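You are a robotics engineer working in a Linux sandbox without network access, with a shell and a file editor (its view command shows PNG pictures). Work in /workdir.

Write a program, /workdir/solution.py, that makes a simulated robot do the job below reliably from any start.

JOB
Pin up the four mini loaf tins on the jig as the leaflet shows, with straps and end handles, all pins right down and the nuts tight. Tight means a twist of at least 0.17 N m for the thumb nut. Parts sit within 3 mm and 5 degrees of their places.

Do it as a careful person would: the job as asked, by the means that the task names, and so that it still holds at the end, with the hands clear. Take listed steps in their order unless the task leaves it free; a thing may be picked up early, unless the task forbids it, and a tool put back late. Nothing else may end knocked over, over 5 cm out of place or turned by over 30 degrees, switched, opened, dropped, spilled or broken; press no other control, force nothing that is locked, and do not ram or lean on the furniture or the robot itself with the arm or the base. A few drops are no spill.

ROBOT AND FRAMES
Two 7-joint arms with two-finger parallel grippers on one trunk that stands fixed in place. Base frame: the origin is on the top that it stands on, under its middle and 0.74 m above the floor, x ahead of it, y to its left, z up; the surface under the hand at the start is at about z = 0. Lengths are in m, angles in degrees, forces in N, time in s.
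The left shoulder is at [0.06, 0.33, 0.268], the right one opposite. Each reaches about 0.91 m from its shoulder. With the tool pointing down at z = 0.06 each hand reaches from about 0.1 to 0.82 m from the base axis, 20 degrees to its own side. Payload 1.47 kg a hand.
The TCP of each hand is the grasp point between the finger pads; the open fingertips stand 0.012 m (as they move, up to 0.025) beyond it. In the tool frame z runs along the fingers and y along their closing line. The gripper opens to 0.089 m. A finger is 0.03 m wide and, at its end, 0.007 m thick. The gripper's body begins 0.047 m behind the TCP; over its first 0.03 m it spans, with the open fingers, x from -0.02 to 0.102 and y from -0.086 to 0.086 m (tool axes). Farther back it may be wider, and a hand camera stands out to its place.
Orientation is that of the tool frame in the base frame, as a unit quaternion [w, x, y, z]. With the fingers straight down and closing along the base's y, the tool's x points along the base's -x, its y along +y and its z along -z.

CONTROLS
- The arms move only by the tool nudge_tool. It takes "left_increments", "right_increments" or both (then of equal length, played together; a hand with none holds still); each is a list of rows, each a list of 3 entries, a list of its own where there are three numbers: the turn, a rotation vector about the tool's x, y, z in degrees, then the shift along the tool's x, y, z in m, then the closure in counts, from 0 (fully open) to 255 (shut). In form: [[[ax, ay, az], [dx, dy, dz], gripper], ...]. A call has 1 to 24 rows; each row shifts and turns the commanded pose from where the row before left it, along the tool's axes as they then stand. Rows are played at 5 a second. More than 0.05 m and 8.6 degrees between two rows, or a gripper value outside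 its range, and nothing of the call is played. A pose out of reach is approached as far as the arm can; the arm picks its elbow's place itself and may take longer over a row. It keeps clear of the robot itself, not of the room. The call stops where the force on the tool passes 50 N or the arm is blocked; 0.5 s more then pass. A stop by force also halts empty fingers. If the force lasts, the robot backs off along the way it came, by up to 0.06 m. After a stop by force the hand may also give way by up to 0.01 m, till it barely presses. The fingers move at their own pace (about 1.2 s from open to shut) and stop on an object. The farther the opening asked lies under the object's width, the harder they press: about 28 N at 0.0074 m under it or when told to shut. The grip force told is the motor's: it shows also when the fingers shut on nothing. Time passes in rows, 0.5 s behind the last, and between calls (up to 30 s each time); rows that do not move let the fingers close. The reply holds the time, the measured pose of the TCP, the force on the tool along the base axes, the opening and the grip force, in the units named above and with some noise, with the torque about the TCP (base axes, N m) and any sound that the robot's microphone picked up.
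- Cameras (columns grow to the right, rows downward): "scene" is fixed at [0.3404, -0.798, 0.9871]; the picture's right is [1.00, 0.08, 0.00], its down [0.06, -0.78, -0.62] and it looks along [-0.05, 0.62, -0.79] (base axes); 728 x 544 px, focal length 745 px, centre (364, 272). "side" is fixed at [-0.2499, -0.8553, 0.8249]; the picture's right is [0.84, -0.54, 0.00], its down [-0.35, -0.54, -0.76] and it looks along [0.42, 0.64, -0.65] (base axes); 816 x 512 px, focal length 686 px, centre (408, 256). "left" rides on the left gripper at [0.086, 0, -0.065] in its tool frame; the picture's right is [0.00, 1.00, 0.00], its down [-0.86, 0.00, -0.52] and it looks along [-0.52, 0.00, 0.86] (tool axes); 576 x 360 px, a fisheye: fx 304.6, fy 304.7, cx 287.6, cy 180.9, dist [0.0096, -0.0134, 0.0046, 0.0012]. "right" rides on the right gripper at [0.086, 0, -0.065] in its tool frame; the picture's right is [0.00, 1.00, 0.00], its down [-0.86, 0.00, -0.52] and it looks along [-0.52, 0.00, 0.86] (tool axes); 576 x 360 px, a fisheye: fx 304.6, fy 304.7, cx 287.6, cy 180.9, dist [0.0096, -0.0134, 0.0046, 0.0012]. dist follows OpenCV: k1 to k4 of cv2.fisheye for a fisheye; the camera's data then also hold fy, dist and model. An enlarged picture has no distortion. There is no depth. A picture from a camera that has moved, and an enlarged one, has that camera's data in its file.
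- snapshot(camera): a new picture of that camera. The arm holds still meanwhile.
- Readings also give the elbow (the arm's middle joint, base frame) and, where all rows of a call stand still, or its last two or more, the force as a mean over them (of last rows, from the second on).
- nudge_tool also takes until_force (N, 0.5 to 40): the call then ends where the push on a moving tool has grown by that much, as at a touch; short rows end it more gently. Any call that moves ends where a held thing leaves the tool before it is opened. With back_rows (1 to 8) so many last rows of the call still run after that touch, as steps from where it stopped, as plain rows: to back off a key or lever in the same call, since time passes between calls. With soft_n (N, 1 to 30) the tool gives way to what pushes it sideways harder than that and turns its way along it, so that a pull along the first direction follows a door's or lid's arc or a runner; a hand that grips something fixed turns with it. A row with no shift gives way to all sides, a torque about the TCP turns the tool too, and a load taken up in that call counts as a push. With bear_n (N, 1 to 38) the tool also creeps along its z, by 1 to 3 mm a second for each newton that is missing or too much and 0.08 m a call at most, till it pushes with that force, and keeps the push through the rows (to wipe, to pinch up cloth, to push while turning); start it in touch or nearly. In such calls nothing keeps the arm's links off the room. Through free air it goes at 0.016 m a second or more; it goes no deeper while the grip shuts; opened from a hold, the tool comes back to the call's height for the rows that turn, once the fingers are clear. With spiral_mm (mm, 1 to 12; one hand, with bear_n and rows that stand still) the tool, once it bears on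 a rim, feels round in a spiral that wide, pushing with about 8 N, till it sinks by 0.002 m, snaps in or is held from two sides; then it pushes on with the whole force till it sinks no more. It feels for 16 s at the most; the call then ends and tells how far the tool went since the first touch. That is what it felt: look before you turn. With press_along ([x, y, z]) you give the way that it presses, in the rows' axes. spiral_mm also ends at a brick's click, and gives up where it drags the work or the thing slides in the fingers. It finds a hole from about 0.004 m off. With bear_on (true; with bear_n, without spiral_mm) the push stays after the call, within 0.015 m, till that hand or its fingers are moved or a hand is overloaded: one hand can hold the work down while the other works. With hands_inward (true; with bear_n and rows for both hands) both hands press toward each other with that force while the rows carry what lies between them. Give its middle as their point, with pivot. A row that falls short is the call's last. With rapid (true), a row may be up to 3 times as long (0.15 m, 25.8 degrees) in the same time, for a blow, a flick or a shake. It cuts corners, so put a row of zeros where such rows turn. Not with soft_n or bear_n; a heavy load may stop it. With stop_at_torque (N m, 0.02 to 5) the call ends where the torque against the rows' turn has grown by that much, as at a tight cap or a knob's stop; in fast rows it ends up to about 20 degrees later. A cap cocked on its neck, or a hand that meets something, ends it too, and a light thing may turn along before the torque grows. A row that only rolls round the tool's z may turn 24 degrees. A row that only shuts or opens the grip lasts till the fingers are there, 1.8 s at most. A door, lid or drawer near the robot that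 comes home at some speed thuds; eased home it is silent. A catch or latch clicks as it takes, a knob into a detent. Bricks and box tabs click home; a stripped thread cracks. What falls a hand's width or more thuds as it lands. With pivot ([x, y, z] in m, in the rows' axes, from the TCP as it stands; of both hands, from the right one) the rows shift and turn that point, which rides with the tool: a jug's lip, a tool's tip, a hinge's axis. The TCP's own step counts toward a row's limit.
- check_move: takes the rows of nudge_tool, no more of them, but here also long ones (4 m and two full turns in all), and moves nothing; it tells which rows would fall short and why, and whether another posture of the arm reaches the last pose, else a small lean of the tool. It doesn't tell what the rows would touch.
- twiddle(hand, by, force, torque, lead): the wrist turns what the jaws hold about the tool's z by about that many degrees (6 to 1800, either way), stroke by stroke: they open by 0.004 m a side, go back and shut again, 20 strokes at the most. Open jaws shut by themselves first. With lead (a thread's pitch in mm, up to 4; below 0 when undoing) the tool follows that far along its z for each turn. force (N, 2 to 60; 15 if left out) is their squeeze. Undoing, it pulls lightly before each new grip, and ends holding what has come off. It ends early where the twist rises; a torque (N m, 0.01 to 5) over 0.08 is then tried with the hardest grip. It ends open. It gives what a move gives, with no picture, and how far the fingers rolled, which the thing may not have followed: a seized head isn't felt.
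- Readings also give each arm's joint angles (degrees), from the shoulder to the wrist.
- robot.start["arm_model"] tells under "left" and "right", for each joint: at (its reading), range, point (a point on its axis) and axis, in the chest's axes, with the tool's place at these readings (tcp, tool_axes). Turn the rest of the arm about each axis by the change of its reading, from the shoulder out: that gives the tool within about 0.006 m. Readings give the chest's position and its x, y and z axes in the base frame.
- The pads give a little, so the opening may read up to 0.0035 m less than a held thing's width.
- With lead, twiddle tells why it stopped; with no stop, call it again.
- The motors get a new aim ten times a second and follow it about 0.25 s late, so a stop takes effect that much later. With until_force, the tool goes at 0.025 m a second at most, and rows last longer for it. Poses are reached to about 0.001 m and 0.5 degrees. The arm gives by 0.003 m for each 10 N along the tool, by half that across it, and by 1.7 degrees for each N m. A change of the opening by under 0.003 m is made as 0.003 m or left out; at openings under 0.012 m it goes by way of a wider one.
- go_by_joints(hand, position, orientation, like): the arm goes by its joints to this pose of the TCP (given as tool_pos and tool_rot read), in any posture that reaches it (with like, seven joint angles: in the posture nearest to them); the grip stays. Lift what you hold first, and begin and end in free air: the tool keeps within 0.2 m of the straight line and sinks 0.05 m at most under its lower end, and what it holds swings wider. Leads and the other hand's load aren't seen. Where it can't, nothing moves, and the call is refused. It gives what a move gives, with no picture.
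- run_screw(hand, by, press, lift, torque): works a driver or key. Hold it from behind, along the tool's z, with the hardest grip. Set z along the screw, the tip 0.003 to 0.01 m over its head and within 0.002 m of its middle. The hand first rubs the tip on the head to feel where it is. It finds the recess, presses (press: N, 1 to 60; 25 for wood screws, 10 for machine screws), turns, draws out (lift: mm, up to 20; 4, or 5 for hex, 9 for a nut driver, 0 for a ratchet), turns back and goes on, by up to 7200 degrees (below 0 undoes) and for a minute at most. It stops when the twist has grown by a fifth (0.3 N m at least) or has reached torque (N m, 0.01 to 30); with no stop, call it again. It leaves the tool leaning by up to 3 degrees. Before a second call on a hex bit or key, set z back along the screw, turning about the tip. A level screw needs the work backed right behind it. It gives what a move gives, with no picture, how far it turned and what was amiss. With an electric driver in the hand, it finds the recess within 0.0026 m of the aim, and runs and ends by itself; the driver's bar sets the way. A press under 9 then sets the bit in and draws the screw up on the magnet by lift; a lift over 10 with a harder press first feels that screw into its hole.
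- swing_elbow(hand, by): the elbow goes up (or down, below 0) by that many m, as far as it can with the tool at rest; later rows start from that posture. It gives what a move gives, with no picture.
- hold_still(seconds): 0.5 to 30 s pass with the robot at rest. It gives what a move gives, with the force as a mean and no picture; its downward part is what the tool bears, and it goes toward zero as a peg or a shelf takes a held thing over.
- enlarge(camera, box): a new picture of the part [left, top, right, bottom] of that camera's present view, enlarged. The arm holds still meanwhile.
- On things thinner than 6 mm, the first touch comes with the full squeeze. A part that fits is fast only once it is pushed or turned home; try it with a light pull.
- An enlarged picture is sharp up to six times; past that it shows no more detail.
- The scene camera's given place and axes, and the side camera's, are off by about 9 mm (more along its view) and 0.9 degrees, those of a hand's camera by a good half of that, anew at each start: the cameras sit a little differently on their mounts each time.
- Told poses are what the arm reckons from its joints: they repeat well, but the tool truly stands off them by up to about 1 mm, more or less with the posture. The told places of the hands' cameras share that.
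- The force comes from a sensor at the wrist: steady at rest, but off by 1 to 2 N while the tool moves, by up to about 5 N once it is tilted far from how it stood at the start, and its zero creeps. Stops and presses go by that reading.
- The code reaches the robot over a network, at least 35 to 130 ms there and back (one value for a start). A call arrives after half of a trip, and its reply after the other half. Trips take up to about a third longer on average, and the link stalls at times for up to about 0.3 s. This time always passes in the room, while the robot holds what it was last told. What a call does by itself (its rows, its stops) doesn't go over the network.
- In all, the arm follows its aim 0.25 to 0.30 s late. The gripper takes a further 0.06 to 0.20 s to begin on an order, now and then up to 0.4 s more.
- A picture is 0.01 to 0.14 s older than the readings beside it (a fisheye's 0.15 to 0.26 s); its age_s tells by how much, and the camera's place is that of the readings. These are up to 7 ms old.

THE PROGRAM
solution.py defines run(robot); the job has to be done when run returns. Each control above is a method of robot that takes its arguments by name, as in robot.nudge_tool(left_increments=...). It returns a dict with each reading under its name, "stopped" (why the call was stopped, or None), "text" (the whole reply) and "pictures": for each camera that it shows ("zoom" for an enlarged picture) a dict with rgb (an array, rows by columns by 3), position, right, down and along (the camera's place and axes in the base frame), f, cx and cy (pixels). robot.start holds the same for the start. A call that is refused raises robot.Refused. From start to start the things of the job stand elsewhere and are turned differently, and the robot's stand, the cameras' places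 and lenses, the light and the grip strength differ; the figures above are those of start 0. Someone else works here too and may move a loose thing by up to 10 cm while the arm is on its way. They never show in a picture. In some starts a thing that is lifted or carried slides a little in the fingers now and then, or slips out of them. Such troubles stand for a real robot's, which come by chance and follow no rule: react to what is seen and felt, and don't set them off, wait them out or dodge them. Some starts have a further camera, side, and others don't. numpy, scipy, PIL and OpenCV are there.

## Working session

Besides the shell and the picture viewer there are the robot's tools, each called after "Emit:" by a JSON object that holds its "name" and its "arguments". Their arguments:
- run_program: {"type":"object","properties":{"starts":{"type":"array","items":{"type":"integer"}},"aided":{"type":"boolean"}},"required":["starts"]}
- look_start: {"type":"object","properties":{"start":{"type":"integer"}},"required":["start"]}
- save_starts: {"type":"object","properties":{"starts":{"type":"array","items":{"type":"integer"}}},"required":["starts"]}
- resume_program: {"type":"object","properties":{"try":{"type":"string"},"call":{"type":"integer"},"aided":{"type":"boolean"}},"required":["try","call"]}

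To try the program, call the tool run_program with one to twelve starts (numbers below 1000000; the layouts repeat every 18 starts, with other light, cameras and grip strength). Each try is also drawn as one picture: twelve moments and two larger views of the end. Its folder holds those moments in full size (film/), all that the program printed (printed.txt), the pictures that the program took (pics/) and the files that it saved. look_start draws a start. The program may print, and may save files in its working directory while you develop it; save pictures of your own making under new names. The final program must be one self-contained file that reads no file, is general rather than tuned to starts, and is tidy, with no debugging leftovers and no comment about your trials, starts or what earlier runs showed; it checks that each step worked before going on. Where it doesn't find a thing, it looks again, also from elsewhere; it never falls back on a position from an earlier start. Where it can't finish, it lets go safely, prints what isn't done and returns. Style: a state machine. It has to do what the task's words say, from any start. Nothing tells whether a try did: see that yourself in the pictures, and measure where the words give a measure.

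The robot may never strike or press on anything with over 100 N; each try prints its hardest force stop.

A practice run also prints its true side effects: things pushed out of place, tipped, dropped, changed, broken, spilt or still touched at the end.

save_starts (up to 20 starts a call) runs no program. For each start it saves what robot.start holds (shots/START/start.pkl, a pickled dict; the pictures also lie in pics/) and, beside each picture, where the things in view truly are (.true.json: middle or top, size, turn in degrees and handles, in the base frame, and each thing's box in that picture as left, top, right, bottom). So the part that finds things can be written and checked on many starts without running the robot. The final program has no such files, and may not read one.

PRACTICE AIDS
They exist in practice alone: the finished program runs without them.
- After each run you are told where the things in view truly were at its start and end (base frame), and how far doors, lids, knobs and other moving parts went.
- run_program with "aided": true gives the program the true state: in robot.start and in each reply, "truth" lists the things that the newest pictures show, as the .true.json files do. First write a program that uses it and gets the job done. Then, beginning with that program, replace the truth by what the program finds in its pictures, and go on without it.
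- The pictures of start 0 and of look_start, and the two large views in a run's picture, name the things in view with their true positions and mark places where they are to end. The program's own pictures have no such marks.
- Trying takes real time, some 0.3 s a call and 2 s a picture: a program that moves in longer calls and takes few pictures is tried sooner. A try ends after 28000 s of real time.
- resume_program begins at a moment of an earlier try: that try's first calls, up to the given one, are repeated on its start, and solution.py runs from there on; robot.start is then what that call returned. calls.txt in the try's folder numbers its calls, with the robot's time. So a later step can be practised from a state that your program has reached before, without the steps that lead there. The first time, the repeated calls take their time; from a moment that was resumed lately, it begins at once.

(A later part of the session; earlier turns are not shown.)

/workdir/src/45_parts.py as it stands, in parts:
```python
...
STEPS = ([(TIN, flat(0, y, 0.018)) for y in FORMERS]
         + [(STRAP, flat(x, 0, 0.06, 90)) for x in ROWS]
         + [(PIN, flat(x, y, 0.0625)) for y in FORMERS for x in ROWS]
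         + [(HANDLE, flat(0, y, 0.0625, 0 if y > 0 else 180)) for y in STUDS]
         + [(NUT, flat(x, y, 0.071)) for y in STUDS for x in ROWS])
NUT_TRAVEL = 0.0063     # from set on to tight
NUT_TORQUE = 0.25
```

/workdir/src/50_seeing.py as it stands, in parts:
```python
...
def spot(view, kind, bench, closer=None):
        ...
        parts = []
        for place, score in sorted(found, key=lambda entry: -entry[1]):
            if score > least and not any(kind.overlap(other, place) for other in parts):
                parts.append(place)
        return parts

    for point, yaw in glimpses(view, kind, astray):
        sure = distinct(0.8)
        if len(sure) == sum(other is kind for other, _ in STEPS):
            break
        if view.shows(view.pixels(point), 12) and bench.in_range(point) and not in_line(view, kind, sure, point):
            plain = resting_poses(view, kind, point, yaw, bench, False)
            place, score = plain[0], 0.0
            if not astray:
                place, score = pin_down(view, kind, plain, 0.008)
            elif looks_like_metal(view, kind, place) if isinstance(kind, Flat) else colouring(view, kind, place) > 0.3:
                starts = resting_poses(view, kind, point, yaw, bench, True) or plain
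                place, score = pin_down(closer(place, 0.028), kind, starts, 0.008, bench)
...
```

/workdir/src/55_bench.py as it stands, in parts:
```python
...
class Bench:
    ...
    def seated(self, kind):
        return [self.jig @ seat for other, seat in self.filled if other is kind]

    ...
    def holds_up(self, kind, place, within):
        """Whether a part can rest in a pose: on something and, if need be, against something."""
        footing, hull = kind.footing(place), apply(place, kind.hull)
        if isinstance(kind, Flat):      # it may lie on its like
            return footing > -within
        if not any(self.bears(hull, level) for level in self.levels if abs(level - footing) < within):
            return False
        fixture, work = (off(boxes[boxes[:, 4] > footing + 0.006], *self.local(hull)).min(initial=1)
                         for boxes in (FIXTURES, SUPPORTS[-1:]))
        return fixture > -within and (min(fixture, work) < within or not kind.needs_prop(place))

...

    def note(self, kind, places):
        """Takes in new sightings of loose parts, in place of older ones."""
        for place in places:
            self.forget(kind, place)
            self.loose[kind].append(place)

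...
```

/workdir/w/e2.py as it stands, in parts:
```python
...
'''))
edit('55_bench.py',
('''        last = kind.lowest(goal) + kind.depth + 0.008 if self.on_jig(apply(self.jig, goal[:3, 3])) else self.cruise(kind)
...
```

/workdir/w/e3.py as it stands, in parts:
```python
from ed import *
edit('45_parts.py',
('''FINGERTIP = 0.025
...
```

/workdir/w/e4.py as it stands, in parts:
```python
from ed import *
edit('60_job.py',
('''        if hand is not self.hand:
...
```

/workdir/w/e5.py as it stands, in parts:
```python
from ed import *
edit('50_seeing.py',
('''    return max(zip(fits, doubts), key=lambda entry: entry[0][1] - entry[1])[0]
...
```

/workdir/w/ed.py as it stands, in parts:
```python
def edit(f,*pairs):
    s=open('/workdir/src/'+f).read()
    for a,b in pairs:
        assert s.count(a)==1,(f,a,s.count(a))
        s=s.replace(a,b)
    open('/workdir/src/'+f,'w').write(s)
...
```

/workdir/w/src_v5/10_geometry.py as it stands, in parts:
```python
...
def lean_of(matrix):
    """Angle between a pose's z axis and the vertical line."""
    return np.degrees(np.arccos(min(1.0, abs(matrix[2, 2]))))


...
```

```bash
cd /workdir && cat src/57_plans.py; cat w/devtail.py; cat w/ed.py; cat w/brief.sh
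```

```text
# ---------------------------------------------------------------------------
# Choosing how to move a part
# ---------------------------------------------------------------------------

# Open places on the bench, from the jig, where a part may be laid by.
LAY_BYS = [(0, 0.29), (0.11, 0.29), (-0.1, 0.29), (0, 0.39), (0.11, 0.39)]
MOST_COST = 9


@dataclass(eq=False)
class Errand:
    """One way to move a part."""
    cost: float
    hand: Hand
    part: np.ndarray
    grip: np.ndarray        # the tool's pose in the part's frame
    goals: list             # where it may go, the handiest first

    @property
    def pick(self):
        return self.part @ self.grip


class Planner:
    """Rates the ways to bring the loose parts of one kind to one seat."""

    def __init__(self, bench, hands, kind, seat):
        self.bench, self.hands, self.kind, self.seat = bench, hands, kind, seat
        self.misses = []    # hands and tool poses that have been tried in vain

    def turner(self):
        """The hand that tightens a nut on the seat: the one whose arm is more stretched,
        since a tightly folded arm swings its elbow far aside as the wrist rolls."""
        return max(self.hands, key=lambda hand: hand.radius(hand.jig @ self.seat))

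    def awkwardness(self, hand, tools, opening, part):
        """The cost of working at a part with the tool in these poses."""
        body = np.vstack([hand_balls(tool, opening) for tool in tools])
        fingers = np.vstack([finger_balls(tool, opening) for tool in tools])
        room = min(self.bench.clearance(body),
                   self.bench.elbow_room(np.vstack([body, fingers]), part, self.kind.footing(part)))
        if room < 0.001:
            return np.inf
        eye, middle = apply(tools[0], CAMERA_MOUNT[:3, 3] - (0, 0, self.kind.hover)), self.kind.centre(part)
        sight = as_balls(middle + np.linspace(0.1, 0.6, 8)[:, None] * (eye - middle))
        hidden = self.bench.elbow_room(sight, part, self.kind.footing(part)) < 0.003
        return (strain(hand, tools[0]) + 100 * max(0.012 - room, 0) + 2 * hidden
                + 4 * self.repeats(hand, tools[0]))

    def repeats(self, hand, tool):
        """How often a hand has tried much the same pose in vain."""
        return sum(other is hand and gap(miss, tool) < 0.012 and np.trace(miss[:3, :3].T @ tool[:3, :3]) > 2.96
                   for other, miss in self.misses)

    def picks(self, hand, part, source):
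        """(cost, pose of the part, grip) for each way to take a part that is now at `source`."""
        for effort, frame, grip in self.kind.grips(part):
            cost = effort + self.awkwardness(hand, [frame @ grip], self.kind.opening, source)
            if cost < MOST_COST:
                yield cost, frame, grip

    def errands(self, hand, part, goals, source):
        """The ways to bring a part to one of the goals, which are (cost, pose) pairs."""
        kind = self.kind
        goals = [(cost, goal @ flat(0, 0, 0, spin)) for cost, goal in goals
                 for spin in range(0, 360, kind.period if goal[2, 2] > 0.95 else 180)]
        for cost, frame, grip in self.picks(hand, part, source):
            ends, twist = [], hand.twist(frame @ grip)
            for extra, goal in goals:
                put = goal @ grip
                swung = kind is STRAP and abs(wrap(yaw_of(goal) - yaw_of(part))) > 90
                if (put[2, 2] < 0 and lean_of(put) < (46 if kind is PIN else 31) and not swung
                        and self.bench.clearance(hand_balls(put, kind.opening)) > 0.004):
                    ends.append((extra + strain(hand, put) + abs(hand.twist(put) - twist) / 400
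                                 + lean_of(put) / 60 + max(lean_of(put) - 30, 0) / 10, goal))
            if ends:
                ends.sort(key=lambda end: end[0])
                yield Errand(cost + ends[0][0], hand, frame, grip, [goal for _, goal in ends[:3]])

    def onward(self, part, source):
        """The ways to the seat from a pose."""
        return [errand for hand in self.hands
                for errand in self.errands(hand, part, [(0, hand.jig @ self.seat)], source)]

    def to_seat(self):
        """Errands straight to the seat: what lies in the way on the jig goes first, then the nearest."""
        errands = []
        for part in self.bench.loose[self.kind]:
            for errand in self.onward(part, part):
                errand.cost += 4 * gap(part, self.bench.jig @ self.seat) - 3 * self.bench.on_jig(part[:3, 3])
                errand.cost += self.kind is NUT and errand.hand is not self.turner()
                errands.append(errand)
        return errands

    def to_lay_by(self):
        """Errands that lay a part by in the open, so that it can be taken afresh.
        One that stands on its head is leant over until it topples."""
        kind, bench, errands = self.kind, self.bench, []
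        lying = 0 if isinstance(kind, Flat) else kind.lying
        for part in bench.loose[kind]:
            rated = []
            for (x, y), yaw in product(LAY_BYS, range(0, 360, 30)):
                place, release = (bench.jig @ flat(x, y, 0, yaw) @ kind.on_table(lean)
                                  for lean in (lying, 110 if part[2, 2] < -0.95 else lying))
                if bench.elbow_room(as_balls(apply(place, kind.hull)), part, 0) > 0.025:
                    rated += [(errand, release) for errand in best_of(self.onward(place, part))[:1]]
            rated.sort(key=lambda entry: entry[0].cost)
            goals = list(islice(((errand.cost - rated[0][0].cost, release) for errand, release in rated[:30]
                                 if self.way_in(errand, kind.opening)), 8))
            errands += [errand for hand in self.hands for errand in self.errands(hand, part, goals, part)]
        return errands

    def slides(self, part):
        """The best level shifts that bring a part to where it can be taken, as (cost, shift)."""
        kind, bench = self.kind, self.bench
        hull, level, rated = apply(part, kind.hull), kind.footing(part), []
        least = min(bench.elbow_room(as_balls(hull), part, level), 0.003) - 0.002
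        for angle in range(0, 360, 15):
            options = []
            for length in (0.005, 0.012, 0.025, 0.05, 0.08, 0.11):
                way = apply(flat(0, 0, 0, yaw_of(bench.jig) + angle), (length, 0, 0))
                track = np.vstack([hull + share * way for share in np.linspace(0, 1, 12)])
                goal = shifted(part, *way)
                if (bench.elbow_room(as_balls(track), part, level) < least
                        or not bench.in_range(goal[:3, 3]) or not bench.bears(hull + way, bench.level_of(level))):
                    break
                costs = [cost for hand in self.hands for cost, _, _ in self.picks(hand, goal, part)]
                options += [(min(costs) + 8 * length, way)] if costs else []
            rated += sorted(options, key=lambda entry: entry[0])[:1]
        return sorted(rated, key=lambda entry: entry[0])[:5]

    def drags(self):
        """Errands that slide a part under the shut fingertips: by its middle or,
        if it is flat, by its leading end."""
        kind = self.kind
        for part in self.bench.loose[kind]:
            middle = np.array([*kind.centre(part)[:2], kind.highest(part)])
            for extra, way in self.slides(part):
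                ahead = way / np.linalg.norm(way)
                spots = [(0, middle - 0.4 * kind.half[1] * ahead)]
                if isinstance(kind, Flat):
                    along = ahead @ part[:3, 0]
                    spots.append((2.5 - 2 * abs(along), middle + 0.7 * np.sign(along) * kind.half[0] * part[:3, 0]))
                attitudes = product(range(0, 360, 30), (0, 20, -20, 40))
                for (effort, top), hand, (facing, tilt) in product(spots, self.hands, attitudes):
                    tool = fingers_down(top, facing, tilt) @ pose((0.014 * np.sign(tilt), 0, -FINGERTIP))
                    track = [shifted(tool, *share * way[:2], 0.003) for share in (0, 0.3, 0.6, 1)]
                    cost = (extra + effort + self.awkwardness(hand, track, 0, part)) / 2 + abs(tilt) / 60
                    yield Errand(cost, hand, part, inverse(part) @ tool, [shifted(part, *way)])

    def way_in(self, errand, opening):
        """Stops to where the fingers point at an errand's part, if the arm gets on to it."""
        hand = errand.hand
        stops = self.bench.route(hand, hand.aim, errand.pick @ pose((0, 0, -self.kind.hover)), opening)
        return stops if self.bench.passable(hand, stops + [errand.pick], opening) else None


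def best_of(errands):
    return sorted((errand for errand in errands if errand.cost < MOST_COST), key=lambda errand: errand.cost)

import pickle, time, sys, traceback
np.set_printoptions(precision=4,suppress=True,linewidth=200)
BUDGET=1900; CALLS=1800; STEP_CALLS=300; LOOSE_NUTS=False; DROPS={}; SKIP=False; NOTES=[]; RESUME=None; STOP_AT=99; MARK=[0]; SEED=0
class TooLong(Exception): pass
class LogRobot:
    def __init__(s,r):
        s.r=r; s.start=r.start; s.Refused=r.Refused; s.log=[('start',{},s.strip(r.start),time.time())]; s.t=0; s.truth=[]
    def strip(s,d):
        d=dict(d); d['pictures']={k:{a:(b if a!='rgb' else cv2.imencode('.png',b)[1]) for a,b in p.items()} for k,p in d.get('pictures',{}).items()}; return d
    def __getattr__(s,n):
        def f(**k):
            if time.time()-s.log[0][3]>BUDGET or len(s.log)>CALLS: raise RuntimeError('!!!! out of practice time')
            if len(s.log)-MARK[0]>STEP_CALLS: MARK[0]=len(s.log); raise TooLong()
            try: d=getattr(s.r,n)(**k)
            except s.Refused as e: print('      REFUSED',n,e); raise
            s.log.append((n,k,s.strip(d),time.time())); s.t=d.get('t',s.t)
            if d.get('pictures'): s.truth=d.get('truth') or []
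            side='left' if 'left_increments' in k or k.get('hand')=='left' else 'right'
            extra=[a+':'+str(v) for a,v in d.items() if not any(a.startswith(x) for x in ('left_','right_','chest','text','truth','pictures','stopped')) and a!='t' and 'joints allow' not in a and 'so far' not in a]
            if n in('nudge_tool','twiddle') and (d.get('stopped') or extra or n=='twiddle'):
                print('      #%d'%(len(s.log)-1),n,{a:v for a,v in k.items() if 'incr' not in a and a!='press_along'},d.get(side+'_tool_pos'),'F',d.get(side+'_wrist_force'),'w',d.get(side+'_width'),str(d.get('stopped')).split(';')[0].replace('the force on the tool changed by as much as was asked','touch').replace('stopped in ','').replace(' hand)',')')[:90],extra or '')
            return d
        return f
    def save(s): pickle.dump(s.log,open('log.pkl','wb')); pickle.dump(NOTES,open('notes.pkl','wb'))
NAMES={'tin':'mini loaf tin','strap':'flat strap','pin':'tack pin','end handle':'end handle','thumb nut':'thumb nut'}
def near_truth(kind,p):
    T=[o for o in ROBOT.truth if o.get('name')==NAMES[kind.name] and 'centre' in o]
    if not T: return ''
    c=apply(p,{'tin':(0,0,.021),'strap':(0,0,.00125),'pin':(0,0,0),'end handle':(0,.003,.0085)}.get(kind.name,(0,0,0)))
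    o=min(T,key=lambda o:np.linalg.norm(o['centre']-c))
    return 'err %s tilt %s'%(np.round((c-o['centre'])*1000,1),o['tilt'])
def desc(kind,p): return '(%.3f %.3f z%.0f l%.0f y%.0f)'%(*apply(inverse(JOB.bench.jig),kind.centre(p))[:2],1000*kind.footing(p),np.degrees(np.arccos(np.clip(p[2,2],-1,1))),yaw_of(p) if abs(p[2,2])>.8 else bearing(-p[:3,2]))
def traced(name,show):
    old=globals()[name]
    def new(*a,**k):
        r=old(*a,**k); print('      #%d'%(len(ROBOT.log)-1),name,show(r,*a)); return r
    globals()[name]=new
def traced_method(cls,name,show):
    old=getattr(cls,name)
    def new(*a,**k):
        r=old(*a,**k); print('      #%d'%(len(ROBOT.log)-1),name,show(r,*a)); return r
    setattr(cls,name,new)
def state(name):
    old=getattr(Job,name)
    def new(self):
        global JOB
        JOB=self; ex=''
        n=len(self.bench.filled)
        if name=='next_step':
            MARK[0]=len(ROBOT.log)
            if n>=STOP_AT: return self.retreat
            pickle.dump({h.side:(h.mount,h.jig) for h in self.hands},open('cal.pkl','wb'))
            if n<len(STEPS): ex='======== %d %s %s'%(n,STEPS[n][0].name,STEPS[n][1][:2,3])
        if name=='recover' or name=='give_up': ex='!!!!!!!! '+self.setbacks[-1]
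        if name=='grasp': g=self.errand.pick; q=self.goal@self.errand.grip; ex='%s part %s facing %.0f lean %.0f cost %.2f -> %s %.0f %.0f %s'%(self.hand.side,desc(self.kind,self.errand.part),yaw_of(g),lean_of(g)*np.sign(g[2,0]),self.errand.cost,'seat' if self.to_seat else 'LAYBY %s'%np.round(self.bench.local(self.goal[:3,3]),2),yaw_of(q),lean_of(q)*np.sign(q[2,0]),near_truth(self.kind,self.errand.part))
        if name=='carry': ex='w %.4f f %.1f'%(self.hand.read('width'),self.hand.read('grip_force'))
        if name=='check': ex=str(self.hand.read('tool_pos'))
        if name not in('examine','insert','align'): print('%6.1f #%d %s %s'%(ROBOT.t,len(ROBOT.log)-1,name,ex))
        sys.stdout.flush()
        try: return old(self)
        except TooLong:
            self.setbacks.append('too many calls for one part'); return self.give_up
    setattr(Job,name,new)
traced('spot',lambda r,v,kind,*a:' '.join(desc(kind,p) for p in r))
traced('in_grip',lambda r,v,kind,e:(NOTES.append((len(ROBOT.log)-1,'in_grip',kind.name,e,r)) or '')+'%.2f d %s %s %s'%(r[1],np.round((inverse(e)@r[0])[:3,3]*1000,1),np.round(turn_of(inverse(e)@r[0]),1),near_truth(kind,r[0])))
traced('sight_socket',lambda r,v,kind,s:np.round((r-s)[:2,3]*1000,1))
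_pd=pin_down
def pin_down(view,kind,starts,reach,loose=None):
    r=_pd(view,kind,starts,reach,loose)
    if sys._getframe(1).f_code.co_name in('look_again','check'):
        NOTES.append((len(ROBOT.log)-1,'look',kind.name,starts,r)); print('      #%d'%(len(ROBOT.log)-1),'look %.2f d %s %s %s'%(r[1],np.round((r[0]-starts[0])[:3,3]*1000,1),desc(kind,r[0]) if loose else '',near_truth(kind,r[0])))
    return r
_drags=Planner.drags; Planner.drags=lambda s:list(_drags(s))
for _m in('to_seat','to_lay_by','drags'): traced_method(Planner,_m,lambda r,*a:'%d errands %s'%(len(r),[(e.hand.side[0],round(float(e.cost),1)) for e in best_of(r)[:3]]))
_passable=Bench.passable
def passable(self,hand,stops,opening):
    n=len(ROBOT.log); r=_passable(self,hand,stops,opening)
    if not r: print('         no way (%s)'%('room' if n==len(ROBOT.log) else 'arm'),sys._getframe(1).f_code.co_name,hand.side[0],np.round(stops[-1][:3,3],2),'f%.0f l%.0f'%(yaw_of(stops[-1]),lean_of(stops[-1])*np.sign(stops[-1][2,0])))
    return r
Bench.passable=passable
traced_method(Job,'touch_top',lambda r,*a:round(r*1000,1))
traced_method(Job,'calibrate_hand',lambda r,s,h:(h.side,h.jig[:3,3],round(yaw_of(h.jig),2)))
import random as _random
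_move=Hand.move; _plan={}
def move(self,*stops,**k):
    caller=sys._getframe(1).f_code.co_name
    if caller=='carry': print('      route',[tuple(np.round([*JOB.bench.local((t@JOB.held)[:3,3])[:2],JOB.kind.lowest(t@JOB.held)],3).tolist()) for t in stops])
    if caller=='carry' and JOB.to_seat and _plan.pop(len(JOB.bench.filled),None):
        poses=self.path(stops,0.03,8.0); n=int(len(poses)*RNG.random()**1.5)
        if n: self.play(poses[:n])
        p=self.measured()@JOB.held
        self.open_to(self.read('width')+0.012); self.shut(); print('      FORCED DROP at',JOB.bench.local(p[:3,3]),'share %.2f'%(n/len(poses)))
        raise Setback('forced drop')
    return _move(self,*stops,**k)
Hand.move=move
_give_up=Job.give_up
def give_up(self):
    if not SKIP or self.kind is None or self.kind in (TIN,STRAP) or self.held is not None or len(self.bench.filled)>=len(STEPS): return _give_up(self)
    print('!!!!!!!! SKIPPED',self.kind.name); self.bench.filled.append(STEPS[len(self.bench.filled)]); self.spills[self.kind]=[]; self.bench.loose[self.kind]=[]
    while len(self.bench.filled)<len(STEPS) and STEPS[len(self.bench.filled)][0] is self.kind and not self.planner.to_seat() and 0: pass
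    try: self.back_off()
    except Setback: return self.retreat
    return self.next_step
_find_jig=Job.find_jig
def find_jig(self):
    if not RESUME: return _find_jig(self)
    for h in self.hands:
        h.mount,h.jig=(None if m is None else np.array(m) for m in RESUME['cal'][h.side])
    self.hand=min(self.hands,key=lambda h:h.aim[2,3]); self.bench.jig=self.hand.jig; self.bench.filled=STEPS[:RESUME['filled']]
    return self.next_step
Job.find_jig=find_jig
_tighten=Job.tighten
def tighten(self):
    if not LOOSE_NUTS: return _tighten(self)
    self.hand.open_to(NUT.opening); self.hand.move(shifted(self.hand.aim,z=0.04),step=0.02)
    print('      proud',self.touch_top(shifted(self.goal,z=NUT.top)))
    self.bench.filled.append(STEPS[len(self.bench.filled)]); return self.next_step
Job.tighten=tighten
Job.give_up=give_up
for _n,_f in list(vars(Job).items()):
    if callable(_f) and _n in STATES: state(_n)
_run=run
def run(robot):
    global ROBOT,RNG
    global RESUME
    if RESUME:
        reading=robot.hold_still(seconds=0.5); pics={h:robot.snapshot(camera=h)['pictures'][h] for h in('left','right')}
        key=min(RESUME,key=lambda k:abs(k-reading['t'])); RESUME=RESUME[key]
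        class R:
            start={**reading,'arm_model':RESUME['arm_model'],'chest position':[0,0,0.268],'pictures':pics}
            def __getattr__(s,n,r=robot): return getattr(r,n)
        robot=R()
    RNG=_random.Random(int(robot.start['pictures']['left']['rgb'].sum())+SEED)
    for kind in (TIN,STRAP,PIN,HANDLE,NUT):
        _plan.update({i:1 for i in RNG.sample([i for i,(k,_) in enumerate(STEPS) if k is kind],DROPS.get(kind.name,0))})
    ROBOT=robot=LogRobot(robot)
    sys.stdout=open('out.txt','w')
    try: _run(robot)
    except Exception: traceback.print_exc(file=sys.stdout)
    finally:
        print('END t',robot.t); robot.save(); sys.stdout.close(); sys.stdout=sys.__stdout__
        L=open('out.txt').read().split('\n'); print('\n'.join([l for l in L if '!!!!' in l or 'Stopped' in l or 'Error' in l or 'END' in l][-8:]))
def edit(f,*pairs):
    s=open('/workdir/src/'+f).read()
    for a,b in pairs:
        assert s.count(a)==1,(f,a,s.count(a))
        s=s.replace(a,b)
    open('/workdir/src/'+f,'w').write(s)
def between(f,a,b,new):
    s=open('/workdir/src/'+f).read(); i=s.index(a); j=s.index(b,i) if b else len(s)
    open('/workdir/src/'+f,'w').write(s[:i]+new+s[j:])
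#!/bin/bash
# brief.sh run from_call to_call
awk -v a=$2 -v b=${3:-99999} '{ if (match($0,/#[0-9]+/)) c=substr($0,RSTART+1,RLENGTH-1)+0; if (c>=a && c<=b) print }' /workdir/runs/$1/out.txt | grep -v "until_force': [346]} .*touch $\|sight_socket\| search $\| approach $" | cut -c1-${W:-190} | sed 's/the left arm did not get there (stopped in//; s/the right arm did not get there (stopped in//; s/; the commanded pose is now the measured one)//' | awk '/no way/{n++; next} {if(n) print "      ("n" no way)"; n=0; print}'
```

```bash
cd /workdir/w && cp -r ../src src_v6 && python3 - <<'E'
from ed import *
edit('55_bench.py',
("""        if isinstance(kind, Flat):      # it may lie on its like
            return footing > -within
""","""        if isinstance(kind, Flat):      # it may lie on its like
            return footing > -within and lean_of(place) < 42
"""),
("""    def note(self, kind, places):
""","""    def fill(self):
        \"\"\"Takes the next seat as filled.  With the last of a kind, none is left lying about.\"\"\"
        kind, seat = STEPS[len(self.filled)]
        self.filled.append((kind, seat))
        if len(self.seated(kind)) == COUNTS[kind]:
            self.loose[kind] = []

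    def note(self, kind, places):
"""))
edit('60_job.py',
("""        self.bench.filled.append(STEPS[len(self.bench.filled)])
        return self.next_step
""","""        self.bench.fill()
        return self.next_step
"""))
edit('45_parts.py',
("""NUT_TRAVEL =""","""COUNTS = Counter(kind for kind, _ in STEPS)
NUT_TRAVEL ="""))
edit('50_seeing.py',
("""        if len(sure) == sum(other is kind for other, _ in STEPS):
""","""        if len(sure) == COUNTS[kind]:
"""))
E
cd .. && w/build.sh dev "BUDGET=9000; CALLS=2500; STEP_CALLS=600"; grep -n "spot" runs/024_start127/out.txt | head -20
```

```text
2132 solution.py
7:      #48 spot (-0.050 0.405 z-0 l0 y-238) (0.081 0.259 z-0 l0 y11) (0.159 0.355 z-0 l0 y8)
15:      #84 spot (0.159 0.352 z-0 l0 y7) (0.080 0.253 z0 l0 y6) (-0.206 0.186 z0 l0 y8) (-0.049 0.403 z-0 l0 y-239) (0.090 0.129 z-3 l62 y0)
25:      #117 spot (0.159 0.353 z-1 l0 y8) (0.150 0.261 z-0 l0 y-0) (0.090 -0.023 z14 l67 y-0)
52:      #164 spot (-0.207 0.185 z0 l0 y8) (-0.076 0.342 z-0 l0 y-240)
84:      #235 spot (-0.164 0.118 z-0 l0 y6)
96:      #257 spot (0.166 0.001 z14 l0 y90) (0.119 0.002 z14 l0 y-270)
118:      #285 spot (0.119 0.000 z15 l0 y-270) (0.166 -0.105 z-1 l6 y-269)
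146:      #326 spot (0.121 -0.051 z15 l0 y88)
156:      #345 spot (0.116 -0.004 z15 l0 y90)
172:      #365 spot (0.118 -0.031 z15 l0 y89)
180:      #380 spot (0.138 -0.029 z15 l0 y90)
194:      #402 spot (-0.104 -0.256 z25 l0 y0) (-0.061 -0.256 z25 l0 y0) (0.025 -0.256 z25 l0 y0) (-0.061 -0.301 z25 l0 y0) (-0.018 -0.301 z25 l0 y0) (-0.018 -0.256 z25 l0 y0) (-0.103 -0.300 z25 l0 y0) (0.025 -0.301 z25 l0 y0)
281:      #542 spot (0.105 0.073 z-3 l85 y-75)
318:      #579 spot (0.105 0.073 z-4 l85 y-75)
340:      #597 spot (0.105 0.073 z-0 l90 y-75)
362:      #619 spot 
381:      #634 spot 
383:      #638 spot 
385:      #641 spot 
387:      #647 spot 
```

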